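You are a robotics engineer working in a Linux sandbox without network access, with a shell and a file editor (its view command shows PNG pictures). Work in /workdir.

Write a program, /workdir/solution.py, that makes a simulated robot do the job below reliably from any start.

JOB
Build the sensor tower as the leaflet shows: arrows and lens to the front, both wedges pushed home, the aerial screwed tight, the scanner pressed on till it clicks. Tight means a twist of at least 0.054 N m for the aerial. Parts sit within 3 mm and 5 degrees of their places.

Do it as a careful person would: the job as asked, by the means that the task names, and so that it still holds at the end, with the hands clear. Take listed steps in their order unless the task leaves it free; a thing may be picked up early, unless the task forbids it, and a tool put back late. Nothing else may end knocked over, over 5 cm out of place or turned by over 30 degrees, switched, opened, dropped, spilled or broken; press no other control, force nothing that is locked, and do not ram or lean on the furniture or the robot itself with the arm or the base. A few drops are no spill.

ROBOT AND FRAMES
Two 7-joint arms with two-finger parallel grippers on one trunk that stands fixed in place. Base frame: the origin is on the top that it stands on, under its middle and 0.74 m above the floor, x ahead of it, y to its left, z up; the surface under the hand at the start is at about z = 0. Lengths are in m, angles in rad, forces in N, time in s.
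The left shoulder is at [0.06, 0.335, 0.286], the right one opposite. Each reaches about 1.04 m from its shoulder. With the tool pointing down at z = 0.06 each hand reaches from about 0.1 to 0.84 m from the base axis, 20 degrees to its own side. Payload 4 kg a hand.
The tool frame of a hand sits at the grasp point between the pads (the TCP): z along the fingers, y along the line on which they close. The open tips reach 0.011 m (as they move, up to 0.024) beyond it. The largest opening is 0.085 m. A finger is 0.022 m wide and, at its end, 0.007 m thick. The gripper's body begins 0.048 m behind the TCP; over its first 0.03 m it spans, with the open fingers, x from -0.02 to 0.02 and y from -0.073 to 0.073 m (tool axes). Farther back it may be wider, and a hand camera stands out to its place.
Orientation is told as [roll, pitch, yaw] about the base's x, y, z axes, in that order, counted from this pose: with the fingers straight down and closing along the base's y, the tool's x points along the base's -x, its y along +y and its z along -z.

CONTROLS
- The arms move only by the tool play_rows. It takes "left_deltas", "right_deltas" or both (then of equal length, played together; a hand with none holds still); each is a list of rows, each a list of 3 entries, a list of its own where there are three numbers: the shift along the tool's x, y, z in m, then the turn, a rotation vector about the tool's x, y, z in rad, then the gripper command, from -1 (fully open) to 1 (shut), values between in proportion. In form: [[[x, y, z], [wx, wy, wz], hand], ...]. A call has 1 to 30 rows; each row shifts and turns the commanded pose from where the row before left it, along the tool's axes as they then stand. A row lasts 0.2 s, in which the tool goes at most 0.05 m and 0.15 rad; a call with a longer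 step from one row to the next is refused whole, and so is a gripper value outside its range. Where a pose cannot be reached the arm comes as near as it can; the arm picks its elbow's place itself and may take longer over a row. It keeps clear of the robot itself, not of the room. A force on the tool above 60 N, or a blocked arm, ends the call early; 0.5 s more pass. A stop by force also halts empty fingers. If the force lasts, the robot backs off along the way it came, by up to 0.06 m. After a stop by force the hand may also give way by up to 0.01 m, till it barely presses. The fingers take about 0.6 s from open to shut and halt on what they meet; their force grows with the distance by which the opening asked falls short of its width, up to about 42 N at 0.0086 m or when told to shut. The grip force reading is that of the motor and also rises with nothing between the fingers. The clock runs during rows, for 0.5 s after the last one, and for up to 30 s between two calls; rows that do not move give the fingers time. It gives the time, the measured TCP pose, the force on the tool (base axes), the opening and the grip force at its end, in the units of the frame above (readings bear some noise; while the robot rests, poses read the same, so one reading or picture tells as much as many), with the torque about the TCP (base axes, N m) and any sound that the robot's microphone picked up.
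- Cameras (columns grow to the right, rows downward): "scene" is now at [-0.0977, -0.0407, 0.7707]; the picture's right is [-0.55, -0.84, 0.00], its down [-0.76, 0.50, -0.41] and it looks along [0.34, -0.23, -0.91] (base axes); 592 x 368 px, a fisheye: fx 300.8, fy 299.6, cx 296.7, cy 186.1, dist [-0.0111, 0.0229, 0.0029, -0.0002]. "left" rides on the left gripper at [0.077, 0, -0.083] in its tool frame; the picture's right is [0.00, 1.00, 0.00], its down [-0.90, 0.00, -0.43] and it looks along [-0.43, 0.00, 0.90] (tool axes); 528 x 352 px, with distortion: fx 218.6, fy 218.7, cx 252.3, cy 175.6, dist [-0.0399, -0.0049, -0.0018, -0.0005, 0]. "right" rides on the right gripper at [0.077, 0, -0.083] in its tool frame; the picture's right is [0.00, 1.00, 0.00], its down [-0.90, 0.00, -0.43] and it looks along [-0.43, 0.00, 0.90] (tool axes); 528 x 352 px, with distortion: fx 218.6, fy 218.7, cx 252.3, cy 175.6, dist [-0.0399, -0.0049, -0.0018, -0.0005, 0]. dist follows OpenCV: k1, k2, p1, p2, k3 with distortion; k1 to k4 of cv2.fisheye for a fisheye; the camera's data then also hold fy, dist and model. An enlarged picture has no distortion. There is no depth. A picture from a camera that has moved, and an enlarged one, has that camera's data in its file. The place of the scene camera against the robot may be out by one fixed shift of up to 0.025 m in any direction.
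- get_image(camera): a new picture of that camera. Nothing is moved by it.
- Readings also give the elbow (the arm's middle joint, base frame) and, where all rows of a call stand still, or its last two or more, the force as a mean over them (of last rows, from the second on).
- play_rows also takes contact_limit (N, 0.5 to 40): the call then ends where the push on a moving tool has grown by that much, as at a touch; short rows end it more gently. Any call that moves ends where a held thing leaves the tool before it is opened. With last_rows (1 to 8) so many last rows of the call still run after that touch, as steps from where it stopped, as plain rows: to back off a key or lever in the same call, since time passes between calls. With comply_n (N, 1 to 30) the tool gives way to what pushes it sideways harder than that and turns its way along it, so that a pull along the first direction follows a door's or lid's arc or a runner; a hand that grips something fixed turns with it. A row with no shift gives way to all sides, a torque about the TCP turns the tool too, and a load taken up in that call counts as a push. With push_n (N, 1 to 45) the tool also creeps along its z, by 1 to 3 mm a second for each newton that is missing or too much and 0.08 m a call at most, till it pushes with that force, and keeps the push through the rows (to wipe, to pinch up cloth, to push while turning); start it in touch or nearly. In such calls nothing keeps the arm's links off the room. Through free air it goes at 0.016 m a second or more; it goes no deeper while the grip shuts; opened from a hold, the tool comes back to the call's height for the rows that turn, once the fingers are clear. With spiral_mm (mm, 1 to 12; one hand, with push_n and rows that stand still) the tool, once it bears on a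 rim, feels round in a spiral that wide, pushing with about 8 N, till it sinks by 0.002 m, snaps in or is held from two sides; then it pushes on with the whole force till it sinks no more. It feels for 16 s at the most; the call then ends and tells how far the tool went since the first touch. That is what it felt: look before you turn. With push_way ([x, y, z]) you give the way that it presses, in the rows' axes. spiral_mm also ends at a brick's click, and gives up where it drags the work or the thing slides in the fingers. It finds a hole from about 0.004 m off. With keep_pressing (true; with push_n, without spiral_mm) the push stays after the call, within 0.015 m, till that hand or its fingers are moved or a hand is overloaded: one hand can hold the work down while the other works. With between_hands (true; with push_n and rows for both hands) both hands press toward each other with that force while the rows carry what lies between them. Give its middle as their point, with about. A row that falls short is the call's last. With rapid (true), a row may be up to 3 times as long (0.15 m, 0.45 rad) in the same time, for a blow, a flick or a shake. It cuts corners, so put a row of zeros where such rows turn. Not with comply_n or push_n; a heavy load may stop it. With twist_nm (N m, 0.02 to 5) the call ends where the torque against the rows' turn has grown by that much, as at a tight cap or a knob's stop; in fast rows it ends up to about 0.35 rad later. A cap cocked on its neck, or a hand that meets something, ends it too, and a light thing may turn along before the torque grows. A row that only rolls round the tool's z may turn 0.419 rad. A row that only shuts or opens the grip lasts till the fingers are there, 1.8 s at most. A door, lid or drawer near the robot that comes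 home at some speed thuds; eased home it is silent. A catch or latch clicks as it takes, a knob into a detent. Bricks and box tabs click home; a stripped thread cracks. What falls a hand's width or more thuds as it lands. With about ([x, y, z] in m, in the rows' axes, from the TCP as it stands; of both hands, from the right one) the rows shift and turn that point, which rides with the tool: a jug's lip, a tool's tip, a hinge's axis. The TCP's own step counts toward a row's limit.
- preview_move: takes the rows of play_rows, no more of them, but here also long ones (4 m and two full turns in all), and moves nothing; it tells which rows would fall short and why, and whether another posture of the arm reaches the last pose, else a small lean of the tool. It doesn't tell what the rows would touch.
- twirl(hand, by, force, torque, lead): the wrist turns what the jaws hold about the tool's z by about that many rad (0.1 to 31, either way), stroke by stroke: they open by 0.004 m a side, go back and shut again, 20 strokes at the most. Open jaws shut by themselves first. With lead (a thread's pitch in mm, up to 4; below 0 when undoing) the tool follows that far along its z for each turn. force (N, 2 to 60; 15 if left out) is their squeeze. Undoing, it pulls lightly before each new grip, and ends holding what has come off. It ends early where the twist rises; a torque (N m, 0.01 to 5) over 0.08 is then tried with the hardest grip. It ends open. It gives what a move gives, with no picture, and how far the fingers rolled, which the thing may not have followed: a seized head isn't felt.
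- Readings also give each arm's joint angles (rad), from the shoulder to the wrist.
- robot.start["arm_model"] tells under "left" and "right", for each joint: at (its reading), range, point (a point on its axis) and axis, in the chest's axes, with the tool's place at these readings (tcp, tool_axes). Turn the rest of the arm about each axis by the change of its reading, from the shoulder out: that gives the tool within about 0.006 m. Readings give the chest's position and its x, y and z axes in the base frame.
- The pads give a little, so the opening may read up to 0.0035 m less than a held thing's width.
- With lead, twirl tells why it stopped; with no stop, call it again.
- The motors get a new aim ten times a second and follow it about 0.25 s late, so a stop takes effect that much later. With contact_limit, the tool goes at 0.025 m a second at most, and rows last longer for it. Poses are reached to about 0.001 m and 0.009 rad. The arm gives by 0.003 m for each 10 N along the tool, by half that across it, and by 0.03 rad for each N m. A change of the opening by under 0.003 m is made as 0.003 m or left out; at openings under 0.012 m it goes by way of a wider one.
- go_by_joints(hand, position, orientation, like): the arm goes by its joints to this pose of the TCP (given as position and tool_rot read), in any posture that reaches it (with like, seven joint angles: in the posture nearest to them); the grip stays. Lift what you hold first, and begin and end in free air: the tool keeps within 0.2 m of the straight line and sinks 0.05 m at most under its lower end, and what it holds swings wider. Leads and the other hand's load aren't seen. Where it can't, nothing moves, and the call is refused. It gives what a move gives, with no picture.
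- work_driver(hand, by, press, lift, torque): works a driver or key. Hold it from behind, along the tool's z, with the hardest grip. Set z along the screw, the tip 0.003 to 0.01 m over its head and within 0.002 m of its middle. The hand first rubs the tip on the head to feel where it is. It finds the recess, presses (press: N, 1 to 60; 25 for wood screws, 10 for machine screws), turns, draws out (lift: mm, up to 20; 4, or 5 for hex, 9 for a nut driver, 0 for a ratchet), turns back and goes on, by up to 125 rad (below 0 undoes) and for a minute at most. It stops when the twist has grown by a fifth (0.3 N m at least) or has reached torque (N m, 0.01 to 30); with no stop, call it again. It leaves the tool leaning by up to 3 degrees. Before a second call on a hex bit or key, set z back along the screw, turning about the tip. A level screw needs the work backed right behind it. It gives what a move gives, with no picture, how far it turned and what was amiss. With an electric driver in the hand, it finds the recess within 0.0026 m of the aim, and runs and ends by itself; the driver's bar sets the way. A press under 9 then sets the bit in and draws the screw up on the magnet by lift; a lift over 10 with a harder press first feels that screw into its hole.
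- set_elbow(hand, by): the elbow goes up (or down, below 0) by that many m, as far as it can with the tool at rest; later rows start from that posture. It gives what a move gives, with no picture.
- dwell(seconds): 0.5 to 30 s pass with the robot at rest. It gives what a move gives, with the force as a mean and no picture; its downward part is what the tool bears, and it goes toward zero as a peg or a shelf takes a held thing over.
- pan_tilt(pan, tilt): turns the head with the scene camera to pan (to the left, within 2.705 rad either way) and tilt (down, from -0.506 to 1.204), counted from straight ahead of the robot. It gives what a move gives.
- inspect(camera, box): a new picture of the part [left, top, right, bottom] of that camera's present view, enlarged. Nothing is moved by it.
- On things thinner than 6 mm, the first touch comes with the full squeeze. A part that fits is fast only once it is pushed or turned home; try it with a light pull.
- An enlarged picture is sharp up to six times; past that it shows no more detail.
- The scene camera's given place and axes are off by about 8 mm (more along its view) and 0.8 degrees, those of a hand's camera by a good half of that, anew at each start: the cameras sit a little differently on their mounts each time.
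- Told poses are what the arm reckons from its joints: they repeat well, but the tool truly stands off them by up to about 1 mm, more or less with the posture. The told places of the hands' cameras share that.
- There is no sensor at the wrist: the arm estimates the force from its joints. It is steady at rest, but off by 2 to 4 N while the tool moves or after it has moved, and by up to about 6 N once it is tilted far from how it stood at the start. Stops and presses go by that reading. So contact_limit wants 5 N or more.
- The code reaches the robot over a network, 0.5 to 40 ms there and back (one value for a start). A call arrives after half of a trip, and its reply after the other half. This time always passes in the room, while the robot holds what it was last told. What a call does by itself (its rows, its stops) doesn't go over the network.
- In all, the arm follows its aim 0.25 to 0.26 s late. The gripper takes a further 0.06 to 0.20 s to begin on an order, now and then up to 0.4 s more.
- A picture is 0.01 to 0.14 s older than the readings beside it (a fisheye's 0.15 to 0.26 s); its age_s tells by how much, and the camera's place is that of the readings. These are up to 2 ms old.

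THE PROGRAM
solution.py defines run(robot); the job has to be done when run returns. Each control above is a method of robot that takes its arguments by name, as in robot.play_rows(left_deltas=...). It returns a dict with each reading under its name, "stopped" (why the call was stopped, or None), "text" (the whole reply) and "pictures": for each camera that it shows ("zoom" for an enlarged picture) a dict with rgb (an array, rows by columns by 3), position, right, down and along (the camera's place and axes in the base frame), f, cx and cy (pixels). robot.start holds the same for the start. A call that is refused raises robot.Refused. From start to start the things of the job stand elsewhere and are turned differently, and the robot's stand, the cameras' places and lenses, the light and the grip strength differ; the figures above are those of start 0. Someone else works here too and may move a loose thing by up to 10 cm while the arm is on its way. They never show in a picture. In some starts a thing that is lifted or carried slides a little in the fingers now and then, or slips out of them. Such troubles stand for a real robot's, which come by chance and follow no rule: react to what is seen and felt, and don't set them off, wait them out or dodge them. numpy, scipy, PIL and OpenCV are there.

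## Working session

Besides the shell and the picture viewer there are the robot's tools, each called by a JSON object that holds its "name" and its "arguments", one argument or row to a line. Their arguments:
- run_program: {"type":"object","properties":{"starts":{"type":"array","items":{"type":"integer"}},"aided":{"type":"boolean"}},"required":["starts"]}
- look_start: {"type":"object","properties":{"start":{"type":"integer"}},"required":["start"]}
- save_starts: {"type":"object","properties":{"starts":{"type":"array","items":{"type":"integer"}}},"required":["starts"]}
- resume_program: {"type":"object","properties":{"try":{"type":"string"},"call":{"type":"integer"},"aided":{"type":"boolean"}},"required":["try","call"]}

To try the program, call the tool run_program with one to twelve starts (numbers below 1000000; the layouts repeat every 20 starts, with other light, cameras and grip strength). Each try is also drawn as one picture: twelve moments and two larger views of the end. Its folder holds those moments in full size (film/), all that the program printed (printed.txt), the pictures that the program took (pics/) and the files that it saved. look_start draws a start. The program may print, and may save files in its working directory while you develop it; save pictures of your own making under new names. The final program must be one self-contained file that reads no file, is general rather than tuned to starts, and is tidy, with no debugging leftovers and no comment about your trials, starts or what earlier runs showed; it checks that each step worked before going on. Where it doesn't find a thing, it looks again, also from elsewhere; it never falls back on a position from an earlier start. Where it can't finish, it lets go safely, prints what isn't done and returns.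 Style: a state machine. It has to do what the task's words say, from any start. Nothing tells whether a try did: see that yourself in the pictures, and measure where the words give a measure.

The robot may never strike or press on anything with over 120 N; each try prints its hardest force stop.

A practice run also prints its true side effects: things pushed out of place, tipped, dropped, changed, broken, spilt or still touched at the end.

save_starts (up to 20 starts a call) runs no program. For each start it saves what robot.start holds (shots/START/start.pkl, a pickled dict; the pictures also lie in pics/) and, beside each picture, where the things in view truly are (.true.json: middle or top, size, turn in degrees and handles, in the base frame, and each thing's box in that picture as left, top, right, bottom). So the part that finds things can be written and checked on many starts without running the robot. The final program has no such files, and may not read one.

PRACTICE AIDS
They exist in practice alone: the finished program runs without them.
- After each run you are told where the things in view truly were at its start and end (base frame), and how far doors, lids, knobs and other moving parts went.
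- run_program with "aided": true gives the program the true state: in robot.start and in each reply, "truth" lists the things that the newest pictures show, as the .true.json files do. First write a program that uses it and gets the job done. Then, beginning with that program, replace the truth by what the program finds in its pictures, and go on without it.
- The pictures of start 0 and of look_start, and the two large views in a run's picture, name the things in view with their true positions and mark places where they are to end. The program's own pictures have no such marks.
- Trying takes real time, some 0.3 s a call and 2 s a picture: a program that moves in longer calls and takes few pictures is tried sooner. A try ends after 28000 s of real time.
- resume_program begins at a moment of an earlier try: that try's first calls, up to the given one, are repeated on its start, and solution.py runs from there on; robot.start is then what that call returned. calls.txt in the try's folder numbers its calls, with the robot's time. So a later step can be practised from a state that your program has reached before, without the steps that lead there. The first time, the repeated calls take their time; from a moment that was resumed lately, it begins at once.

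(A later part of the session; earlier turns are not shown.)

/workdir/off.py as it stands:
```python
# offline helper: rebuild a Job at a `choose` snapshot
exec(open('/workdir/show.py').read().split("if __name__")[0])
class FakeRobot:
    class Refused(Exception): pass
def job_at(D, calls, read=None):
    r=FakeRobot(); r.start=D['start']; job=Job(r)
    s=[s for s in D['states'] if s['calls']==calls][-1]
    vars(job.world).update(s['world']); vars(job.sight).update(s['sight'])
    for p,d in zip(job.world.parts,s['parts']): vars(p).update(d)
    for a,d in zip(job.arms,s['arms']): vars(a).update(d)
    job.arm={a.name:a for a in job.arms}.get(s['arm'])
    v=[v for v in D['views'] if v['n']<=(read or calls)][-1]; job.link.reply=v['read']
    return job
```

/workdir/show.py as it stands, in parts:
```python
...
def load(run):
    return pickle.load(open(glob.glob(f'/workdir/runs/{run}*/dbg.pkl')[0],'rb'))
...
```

View /workdir/runs/026_start116/film.png

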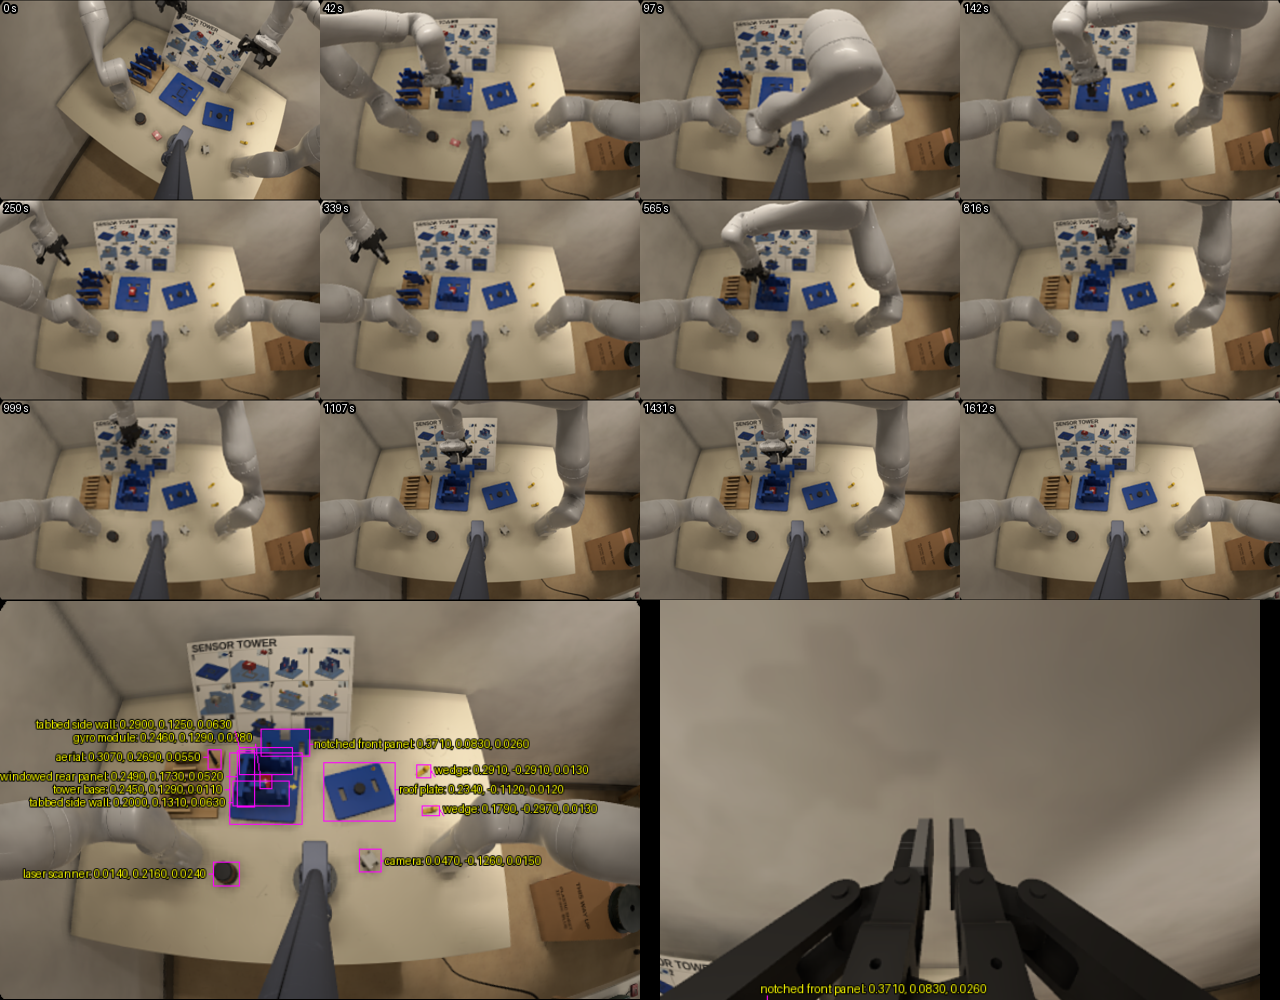

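```bash
cd /workdir && grep -n "^== \(choose\|search\|set_down\|withdraw\|verify\|grasp\)\|^!!\|found\|truth\|  loose" runs/026_start101/notes.txt | sed -n '/INDUCED/,/verify front/p' | cut -c1-170 | head -50; echo; grep -n "^== \|^!!\|tower \|held \|advanced\|pressed\|slid\|sits" runs/026_start108/notes.txt | grep -B14 -A12 "!! the tower\|!! the right wedge" | cut -c1-150
```

```text
325:!! INDUCED drop of the front panel in carry
326:      truth tower base [0.252, 0.091, 0.011] -102.0 0 [0.0, 0.022]
327:      truth notched front panel [0.089, 0.012, 0.028] -53.0 46 [-0.001, 0.056]
328:      truth windowed rear panel [0.296, 0.082, 0.052] -102.0 0 [0.017, 0.086]
350:== choose front panel call 154 t=304.9
351:== search front panel call 154 t=304.9
363:   found False False truth [([0.089, 0.012, 0.028], 46), ([0.296, 0.082, 0.052], 0)]
364:== search front panel call 161 t=325.9
376:   found False False truth [([0.09, 0.012, 0.027], 47), ([0.296, 0.082, 0.052], 0)]
377:== search front panel call 168 t=356.6
390:   found False False truth [([0.09, 0.012, 0.027], 47), ([0.296, 0.082, 0.052], 0)]
391:== search front panel call 176 t=381.8
405:   found False False truth [([0.096, 0.008, 0.006], 90), ([0.296, 0.082, 0.052], 0)]
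406:== search front panel call 185 t=412.5
418:   found [211.  99.  52.] 2 truth [([0.096, 0.008, 0.006], 90), ([0.296, 0.082, 0.052], 0)]
419:== search front panel call 192 t=440.3
431:   found False False truth [([0.096, 0.008, 0.006], 90), ([0.296, 0.082, 0.052], 0)]
432:== search front panel call 199 t=470.4
445:   found False False truth [([0.096, 0.008, 0.006], 90), ([0.296, 0.082, 0.052], 0)]
446:== search front panel call 207 t=499.9
459:   found False False truth [([0.096, 0.008, 0.006], 90), ([0.296, 0.082, 0.052], 0)]
460:== search front panel call 215 t=529.6
473:   found False False truth [([0.096, 0.008, 0.006], 90), ([0.296, 0.082, 0.052], 0)]
474:== search front panel call 223 t=558.6
486:   found False False truth [([0.096, 0.008, 0.006], 90), ([0.296, 0.082, 0.052], 0)]
487:== search front panel call 230 t=571.7
499:   found False False truth [([0.096, 0.008, 0.006], 90), ([0.296, 0.082, 0.052], 0)]
500:== search front panel call 238 t=595.9
513:   found [212. 149.  63.] 95 truth [([0.096, 0.008, 0.006], 90), ([0.296, 0.082, 0.052], 0)]
514:== search front panel call 246 t=625.0
526:   found [269. 155.  76.] 90 truth [([0.096, 0.008, 0.006], 90), ([0.296, 0.082, 0.052], 0)]
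527:== choose front panel call 253 t=653.7
534:   loose 0.71 [ 0.37  0.72 -0.86 -0.07  0.05  0.03] [233.9 163.2  75.5  89.3  69.6  77.6]
535:!! the front panel isn't where it was
536:      truth tower base [0.252, 0.091, 0.011] -102.0 0 [0.0, 0.022]
537:      truth notched front panel [0.096, 0.008, 0.006] -59.0 90 [0.0, 0.013]
538:      truth windowed rear panel [0.296, 0.082, 0.052] -102.0 0 [0.017, 0.086]
539:      truth panel holder [0.243, 0.341, 0.017] -94.0 0 [0.0, 0.034]
557:== choose front panel call 266 t=689.0
558:== search front panel call 266 t=689.0
570:   found [261. 116.  86.] 99 truth [([0.096, 0.008, 0.006], 90), ([0.296, 0.082, 0.052], 0)]
571:== search front panel call 273 t=710.8
583:   found False False truth [([0.096, 0.008, 0.006], 90), ([0.296, 0.082, 0.052], 0)]
584:== search front panel call 280 t=742.2
596:   found [115.  -3.  67.] 76 truth [([0.096, 0.008, 0.006], 90), ([0.296, 0.082, 0.052], 0)]
597:== search front panel call 287 t=773.1
609:   found [97.  8.  6.] 90 truth [([0.096, 0.008, 0.006], 90), ([0.296, 0.082, 0.052], 0)]
610:== choose front panel call 294 t=803.0
617:   loose 1.94 [ 1.99 -0.38  1.14  0.09  0.34 -0.17] [124.7  27.4   6.2 -90.   -0.2 120.9]
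618:== grasp front panel call 298 t=835.1

459:   pressed 32.7 [-2.42  0.77 32.7  -0.48  1.03 -1.35]
463:   held 0.84 [ 1.95  0.64  8.61 -1.1  27.1  -0.97]
465:   tower 0.92 [-2.72  0.83 -0.48 -0.18  0.26  0.44]
474:   advanced 29.8 [ 1.71  1.08 29.84  0.39 -0.1   0.92]
478:   held 0.93 [-0.04  0.4   3.39  0.72 21.21 -1.05]
480:   tower 0.51 [ 0.6   0.1   0.44 -0.06 -0.06  1.59]
481:   tower 0.93 [ 5.26  0.22  0.26 -0.2   0.13  1.59]
485:   pressed 25.1 [-28.9    1.03  25.07  -0.05  21.2   -0.1 ]
489:   held 0.97 [ 1.55 -0.22 -4.17  0.14  6.05 -0.27]
491:   tower 0.84 [-2.34  0.27  0.06 -0.01 -0.76 -0.93]
500:   advanced 27.2 [ 1.62 -1.05 27.23 -0.82 -0.38  0.4 ]
504:   held 0.98 [ 0.1  -1.29 -2.45  0.08 13.84 -0.09]
506:   tower 0.42 [-1.79 -0.5   0.32 -0.14  0.67  2.26]
507:   tower 0.38 [ 2.26 -0.54  0.2   0.24  0.69  2.5 ]
508:!! the tower isn't where it was
509:      truth tower base [0.339, 0.074, 0.011] -87.0 0 [0.0, 0.022]
513:== recover front panel call 214 t=408.5
514:== withdraw front panel call 214 t=408.5
518:   tower 0.48 [-1.86 -1.31 -0.26  0.08  0.73  2.11]
519:   tower 0.48 [-1.87 -1.32 -0.26  0.08  0.74  2.11]
533:== carry front panel call 225 t=421.1
535:== set_down front panel call 226 t=451.4
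538:   held 0.83 [-0.13  0.03 -0.02 -0.06 -0.16 -0.01]
544:== choose front panel call 230 t=461.3
545:== approach front panel call 230 t=461.3
552:== grasp front panel call 234 t=470.2
563:== lift front panel call 239 t=477.2
--
800:   tower 0.84 [ 0.12 -0.23  0.27 -0.04 -0.09 -0.04]
801:   sits left wedge 1.72 [ 0.64 -0.35  1.7   0.91 -0.65  0.01]
802:== choose left wedge call 332 t=643.8
803:== approach right wedge call 332 t=643.8
811:== grasp right wedge call 336 t=652.6
822:== lift right wedge call 341 t=659.5
825:== carry right wedge call 342 t=662.8
827:== lower right wedge call 343 t=665.6
831:   held 0.6 [ 0.12  0.32  0.01  0.96 -0.   -0.44]
833:   tower 0.89 [ 0.94 -2.51 -0.44 -0.28  0.06 -0.28]
842:   held 0.54 [-0.16  0.14 -0.12  0.43  0.04 -0.25]
844:   tower 0.84 [ 0.26 -0.06 -0.05  0.03  0.04 -0.04]
848:== slide_in right wedge call 350 t=672.1
854:   held 0.4 [ 0.09  0.07  0.02 -0.16 -0.01 -0.18]
855:!! the right wedge isn't seen in the hand
856:      truth tower base [0.339, 0.074, 0.011] -87.0 0 [0.0, 0.022]
859:== recover right wedge call 353 t=674.1
864:== survey right wedge call 355 t=679.6
876:== choose right wedge call 363 t=682.7
877:== search right wedge call 363 t=682.7
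880:   tower 0.88 [-0.68  0.17 -0.48  0.22 -0.28 -0.06]
890:== search right wedge call 370 t=704.1
893:   tower 0.9 [ 0.28 -0.04 -0.07  0.03  0.02 -0.03]
903:== choose right wedge call 377 t=735.3
904:== approach right wedge call 377 t=735.3
911:== grasp right wedge call 380 t=753.7
924:   held 0.92 [-0.04  0.56 -0.08  0.63  0.03  0.02]
```

```bash
cd /workdir && sed -n '376,462p' runs/026_start108/notes.txt | grep -v "error\|guess\| view " | cut -c1-190
```

```text
   holder 1.66 [ 0.5  -1.66  0.12 -0.01  0.12 -0.26]
   loose 1.89 [ 0.16 -0.12  0.27 -0.05  0.01 -0.03] [279.5 309.1  12.3  -0.    0.  -89.2]
== grasp front panel call 167 t=309.5
      #168 t=310.4 play_rows right 1  p=[279.9 309.6 131.9] F=[1.1, 0.9, -0.3] gap=0.0283 gf=0.1   
      #169 t=314.7 play_rows right 19 {'contact_limit': 7} p=[279.4 309.   62.6] F=[2.0, 0.5, -1.2] gap=0.0283 gf=0.1   
   loose 1.83 [ 0.29  0.15  0.35 -0.02 -0.01 -0.01] [279.7 308.9  12.6  -0.1  -0.  -89.2]
      #171 t=315.4 play_rows right 1  p=[279.4 309.   62.6] F=[2.0, 0.5, -1.2] gap=0.0283 gf=0.0   
      #172 t=316.6 play_rows right 1  p=[279.4 309.   62.6] F=[2.3, 0.8, -1.5] gap=0.0127 gf=41.5   
== lift front panel call 172 t=316.6
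      #173 t=319.1 play_rows right 10 {'contact_limit': 15} p=[279.9 309.1 101.2] F=[-0.4, 1.8, -2.3] gap=0.0127 gf=41.8   
      #174 t=320.0 play_rows right 1  p=[279.9 309.1 101.3] F=[-0.4, 1.9, -1.4] gap=0.0247 gf=0.0   
      #175 t=321.1 play_rows right 3  p=[279.9 309.1 101.1] F=[-0.4, 1.8, -1.4] gap=0.0247 gf=0.1   
      #176 t=322.2 play_rows right 1  p=[279.9 309.1 101.1] F=[-0.2, 1.9, -1.4] gap=0.0127 gf=42.1   
!! INDUCED drop of the front panel in lift
      truth tower base [0.339, 0.087, 0.011] -91.0 0 [0.0, 0.022]
      truth notched front panel [0.28, 0.314, 0.047] -89.0 0 [0.012, 0.082]
      truth windowed rear panel [0.384, 0.086, 0.052] -91.0 0 [0.017, 0.086]
      truth panel holder [0.356, 0.295, 0.017] -89.0 0 [0.0, 0.034]
== recover front panel call 177 t=322.2
== withdraw front panel call 177 t=322.2
      #178 t=324.9 play_rows right 11 {'contact_limit': 20} p=[279.3 308.9 141.5] F=[1.8, 0.7, -1.8] gap=0.0127 gf=42.2   
   tower 0.94 [ 0.7  -0.67 -0.8   0.1  -0.01 -0.05]
   mates 0.9 [ 0.01 -0.03  0.   -0.   -0.   -0.04]
== carry front panel call 179 t=324.9
      #180 t=326.5 go_by_joints right   p=[285.2 322.7 313.7] F=[0.4, 0.3, -1.3] gap=0.0127 gf=42.1   
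      #181 t=329.5 go_by_joints right   p=[293.6  87.4 188.9] F=[0.4, 0.6, -1.8] gap=0.0127 gf=41.7   
== lower front panel call 181 t=329.5
      turned 0.75 [ -0.09  -0.75  12.05  -0.62 -26.83   0.38]
   held 0.75 [ -0.09  -0.75  12.05  -0.62 -26.83   0.38]
   tower 0.88 [-0.05 -1.32  0.35 -0.2  -0.01 -0.3 ]
   mates 0.93 [ 0.01  0.18 -0.05  0.11 -0.01  0.02]
      #184 t=336.6 play_rows right 30  p=[293.9  75.7 197.7] F=[1.8, 0.3, -0.2] gap=0.0127 gf=41.6   
      #185 t=337.5 play_rows right 2  p=[294.2  74.9 198.6] F=[1.7, 1.0, -1.8] gap=0.0127 gf=41.6   
      #186 t=340.1 play_rows right 10 {'contact_limit': 7} p=[293.6  74.7 151.3] F=[2.9, 0.7, -1.0] gap=0.0127 gf=41.6   
      turned 0.73 [-0.87  0.03 11.66  0.04 -0.17  0.6 ]
   held 0.72 [-0.2   0.08 13.68  0.05  0.02  0.65]
   tower 0.91 [ 0.09  0.33 -0.06  0.16  0.08 -0.01]
   mates 0.88 [ 0.   -0.13 -0.09  0.01 -0.04 -0.04]
      #189 t=342.6 play_rows right 7  p=[293.4  75.1 164.9] F=[1.8, 0.6, -0.6] gap=0.0127 gf=41.8   
== sink front panel call 189 t=342.6
      #190 t=348.0 play_rows right 30 {'contact_limit': 8} p=[292.6  75.7 125.6] F=[2.0, -0.1, 1.0] gap=0.0127 gf=41.8 ['stopped in row 24 (right hand): the force on the tool changed by as m
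   advanced 36.3 [-1.04 -1.07 36.34  0.01  0.08 -0.19]
      turned 0.84 [-0.64  0.75 12.47 -0.49 25.24 -0.86]
   held 0.73 [-0.04 -0.03 -0.    0.13  0.    0.33]
   tower 0.9 [ 0.99 -1.08  0.19  0.18 -0.15  0.72]
   mates 0.84 [-0.28 -0.15  0.06  0.02 -0.01 -0.15]
      #193 t=349.8 play_rows right 3 {'push_n': 10, 'push_way': [-0.4526604132471806, 0.010816157673837219, 0.8916173848754103]} p=[292.9  75.4 124.6] F=[1.0, -2.5, 8.0] gap=0.0127 gf=41.7  
   pressed 35.2 [-2.    0.52 35.17 -0.2   0.32 -1.12]
      turned 0.77 [ 0.4   0.7  12.13 -0.7  27.41 -1.08]
   held 0.7 [-0.08  0.04  0.    0.07 -0.    0.15]
   tower 0.82 [-0.13 -0.06  0.29  0.01 -0.17 -0.06]
   mates 0.83 [-0.88 -0.25  0.13  0.06 -0.34 -0.5 ]
      #196 t=367.1 play_rows right 5 {'push_n': 10, 'push_way': [-0.46213218138139245, 0.009819386195313374, 0.8867566896203392], 'spiral_mm': 3} p=[293.1  76.7 122.4] F=[-1.3, 1.5, 8.4] gap
   pressed 32.7 [-2.42  0.77 32.7  -0.48  1.03 -1.35]
      turned 0.84 [ 1.95  0.64  8.61 -1.1  27.1  -0.97]
```

```bash
cd /workdir && sed -n '320,610p' runs/026_start101/notes.txt | grep "hunt\|heap\| view right\|INDUCED\|search" | cut -c1-110 | awk '/view/{printf "%s ", $1; next}1' | head -70; python - <<'E'
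exec(open('/workdir/off.py').read())
D=load('026_start101')
for h in D['hunts'][:3]: print(h['views'],h['centre'],h['reach'])
E
```

```text
!! INDUCED drop of the front panel in carry
== search front panel call 154 t=304.9
#156 #157 #159 #161    heap [0.75 0.69 0.49 0.46 0.44 0.42 0.4  0.38 0.34 0.23]
   hunt [1.27 1.24 1.23 1.22 1.2  1.19 1.19 1.16] 39
== search front panel call 161 t=325.9
#163 #164 #166 #168    heap [0.34 0.15 0.09 0.07 0.06 0.05 0.03 0.02 0.02 0.  ]
   hunt [1.24 1.11 1.09 1.08 1.03 0.94 0.93 0.93] 20
== search front panel call 168 t=356.6
#170 #171 #173 #176    heap [0.36 0.34 0.33 0.29 0.24 0.19 0.   0.   0.   0.  ]
   hunt [1.03 0.93 0.93 0.9  0.9  0.88 0.87 0.87] 19
== search front panel call 176 t=381.8
#179 #180 #182 #185    heap [0.1 0.  0.  0.  0.  0.  0.  0.  0.  0. ]
   hunt [0.86] 1
== search front panel call 185 t=412.5
#187 #188 #190 #192    heap [0.44 0.36 0.31 0.28 0.24 0.2  0.18 0.15 0.09 0.01]
   hunt [1.32 1.28 1.2  1.19 1.17 1.16 1.14 1.11] 39
== search front panel call 192 t=440.3
#194 #195 #197 #199    heap [0.22 0.05 0.05 0.03 0.03 0.02 0.01 0.01 0.01 0.01]
   hunt [1.07 1.05 1.05 1.03 1.   0.98 0.97 0.95] 30
== search front panel call 199 t=470.4
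#201 #202 #204 #207    heap [0.62 0.43 0.38 0.37 0.35 0.34 0.33 0.28 0.26 0.16]
   hunt [1.03 0.99 0.98 0.98 0.97 0.97 0.95 0.95] 39
== search front panel call 207 t=499.9
   heap [0.11 0.09 0.09 0.   0.   0.   0.   0.   0.   0.  ]
   hunt [1.19 1.12 1.11 1.1  1.1  1.09 1.02 1.02] 11
== search front panel call 215 t=529.6
#218 #219 #221 #223    heap [ 0.08  0.06  0.04  0.03  0.02  0.01  0.   -0.   -0.01 -0.01]
   hunt [1.06 1.06 1.06 1.06 0.95 0.94 0.89 0.87] 10
== search front panel call 223 t=558.6
#225 #226 #228 #230    heap [ 0.03  0.    0.   -0.03 -0.06 -0.1  -0.12 -0.14 -0.16 -0.17]
   hunt [] 0
== search front panel call 230 t=571.7
#232 #233 #235 #238    heap [0.02 0.   0.   0.   0.   0.   0.   0.   0.   0.  ]
   hunt [] 0
== search front panel call 238 t=595.9
   heap [0.08 0.07 0.05 0.05 0.04 0.03 0.02 0.01 0.   0.  ]
   hunt [1.26 1.25 1.23 1.22 1.19 1.15 1.15 1.15] 19
== search front panel call 246 t=625.0
   heap [0.1  0.06 0.05 0.04 0.03 0.03 0.02 0.02 0.02 0.02]
   hunt [1.4  1.16 1.14 1.12 1.09 1.08 1.05 0.97] 18
#257 == search front panel call 266 t=689.0
#268 #269 #271 #273    heap [0.41 0.05 0.05 0.05 0.04 0.04 0.03 0.02 0.01 0.  ]
   hunt [1.28 1.21 1.21 1.17 1.16 1.16 1.16 1.15] 39
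== search front panel call 273 t=710.8
#275 #276 #278 #280    heap [0.08 0.06 0.05 0.05 0.04 0.04 0.03 0.03 0.01 0.01]
   hunt [1.12 1.02 1.02 1.01 0.98 0.95 0.93 0.9 ] 20
== search front panel call 280 t=742.2
#282 #283 #285 #287    heap [0.41 0.27 0.24 0.16 0.12 0.11 0.1  0.09 0.09 0.08]
   hunt [1.36 1.27 1.2  1.16 1.15 1.11 1.01 0.91] 20
== search front panel call 287 t=773.1
#289 #290 #292 #294    heap [0.56 0.49 0.41 0.4  0.39 0.37 0.34 0.33 0.32 0.31]
   hunt [1.24 1.01 0.99 0.83 0.79 0.79 0.79 0.79] 20
[157, 159, 161] [0.23 0.03 0.16] 0.1
[164, 166, 168] [ 0.25 -0.14  0.02] 0.15
[171, 173, 176] [ 0.05 -0.14  0.02] 0.15
```

```bash
cd /workdir && python show.py 026_start101 157:- 159:- 161:- 290:- 292:- 294:- c3 x0.53
```

```text
(no output)
```

View /workdir/m.png

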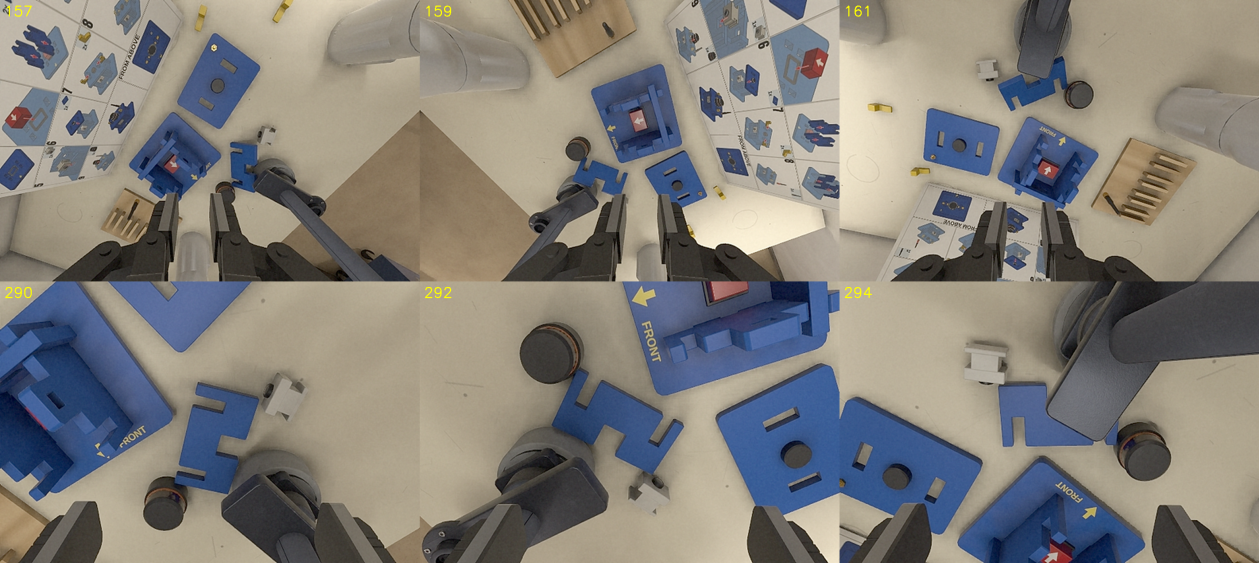

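```bash
cd /workdir && sed -n '827,856p' runs/026_start108/notes.txt | grep " view \|held\|guess\|turned" | cut -c1-120;  grep -h "   held" runs/02[456]_*/notes.txt | awk '{printf "%.1f\n",$2}' | sort | uniq -c | tr '\n' ' '; python show.py 026_start108 344:0 348:0 352:0 c3 x0.53
```

```text
      #344 view right f=635
      guess 0.6 0.69 [-0.09  0.1   1.17 -0.1   0.04 -0.13]
      turned 0.88 [ 2.59  0.02 -2.17  0.01 -2.5  -0.28]
   held 0.6 [ 0.12  0.32  0.01  0.96 -0.   -0.44]
      #345 view right f=424
      #348 view right f=632
      guess 0.54 0.7 [ 0.39  0.1   0.53  0.36  0.07 -0.31]
      turned 0.91 [ 1.05 -0.    0.24  0.25  2.54 -0.1 ]
   held 0.54 [-0.16  0.14 -0.12  0.43  0.04 -0.25]
      #349 view right f=298
      #352 view right f=632
      guess 0.4 0.7 [ 0.04  0.06  1.22 -0.25  0.06 -0.12]
      turned 0.88 [ 3.27 -0.36 -2.56 -1.24 -1.17  0.08]
   held 0.4 [ 0.09  0.07  0.02 -0.16 -0.01 -0.18]
      2 0.2       2 0.3       2 0.4       5 0.5      12 0.6      42 0.7     160 0.8     177 0.9      41 1.0 
```

View /workdir/m.png

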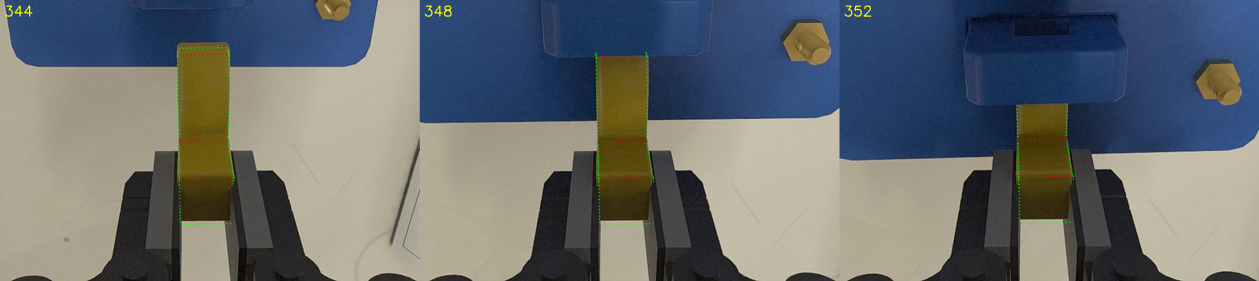

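```bash
cd /workdir && cat > t38.py <<'E'
import re,glob,numpy as np,pickle
rows=[]
for f in sorted(glob.glob('runs/02[3-9]_*/notes.txt')+glob.glob('runs/03*_*/notes.txt')):
    L=open(f).read().split('\n'); fin=None; name=None; prev=False
    for l in L:
        if l.startswith('== search'): name=' '.join(l.split()[2:-3]); fin=None
        if l.startswith('   finer'): fin=max(float(x) for x in re.findall(r'\(\(([-\d.]+)\), array',l))
        if l.startswith('   found') and fin is not None:
            m=re.match(r'\s+found (False|\[.*?\]) (\S+) truth (.*)',l)
            if m[1]=='False': rows.append((name,'none',fin,f[5:18])); continue
            p=np.array(m[1][1:-1].split(),float); tr=eval(m[3])
            d=min([np.linalg.norm(p-1e3*np.array(c)) for c,_ in tr] or [999])
            rows.append((name,'true' if d<7 else 'false',fin,f[5:18]))
import collections
for k in ('true','false','none'):
    g=collections.defaultdict(list)
    for n,kk,s,f in rows:
        if kk==k: g[n.split()[-1]].append(s)
    print(k,{n:sorted(v)[:6] if k=='true' else sorted(v)[::-1][:6] for n,v in g.items()},sum(map(len,g.values())))
E
python t38.py
```

```text
true {'module': [1.77, 1.78, 1.78, 1.78, 1.79, 1.8], 'wall': [1.26, 1.78, 1.79, 1.8, 1.8, 1.82], 'wedge': [1.77, 1.81, 1.81, 1.81, 1.81, 1.82], 'panel': [1.67, 1.75, 1.76, 1.76, 1.77, 1.77], 'roof': [1.94], 'scanner': [1.76, 1.76, 1.8, 1.81, 1.81, 1.82], 'camera': [1.79, 1.8, 1.81, 1.83, 1.86, 1.91]} 134
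false {'roof': [1.92], 'panel': [1.4, 1.37, 1.36, 1.33, 1.26]} 6
none {'scanner': [1.14, 1.11, 0.92, 0.79, 0.59, 0.48], 'panel': [1.24, 1.22, 1.19, 1.13, 1.11, 1.08]} 24
```

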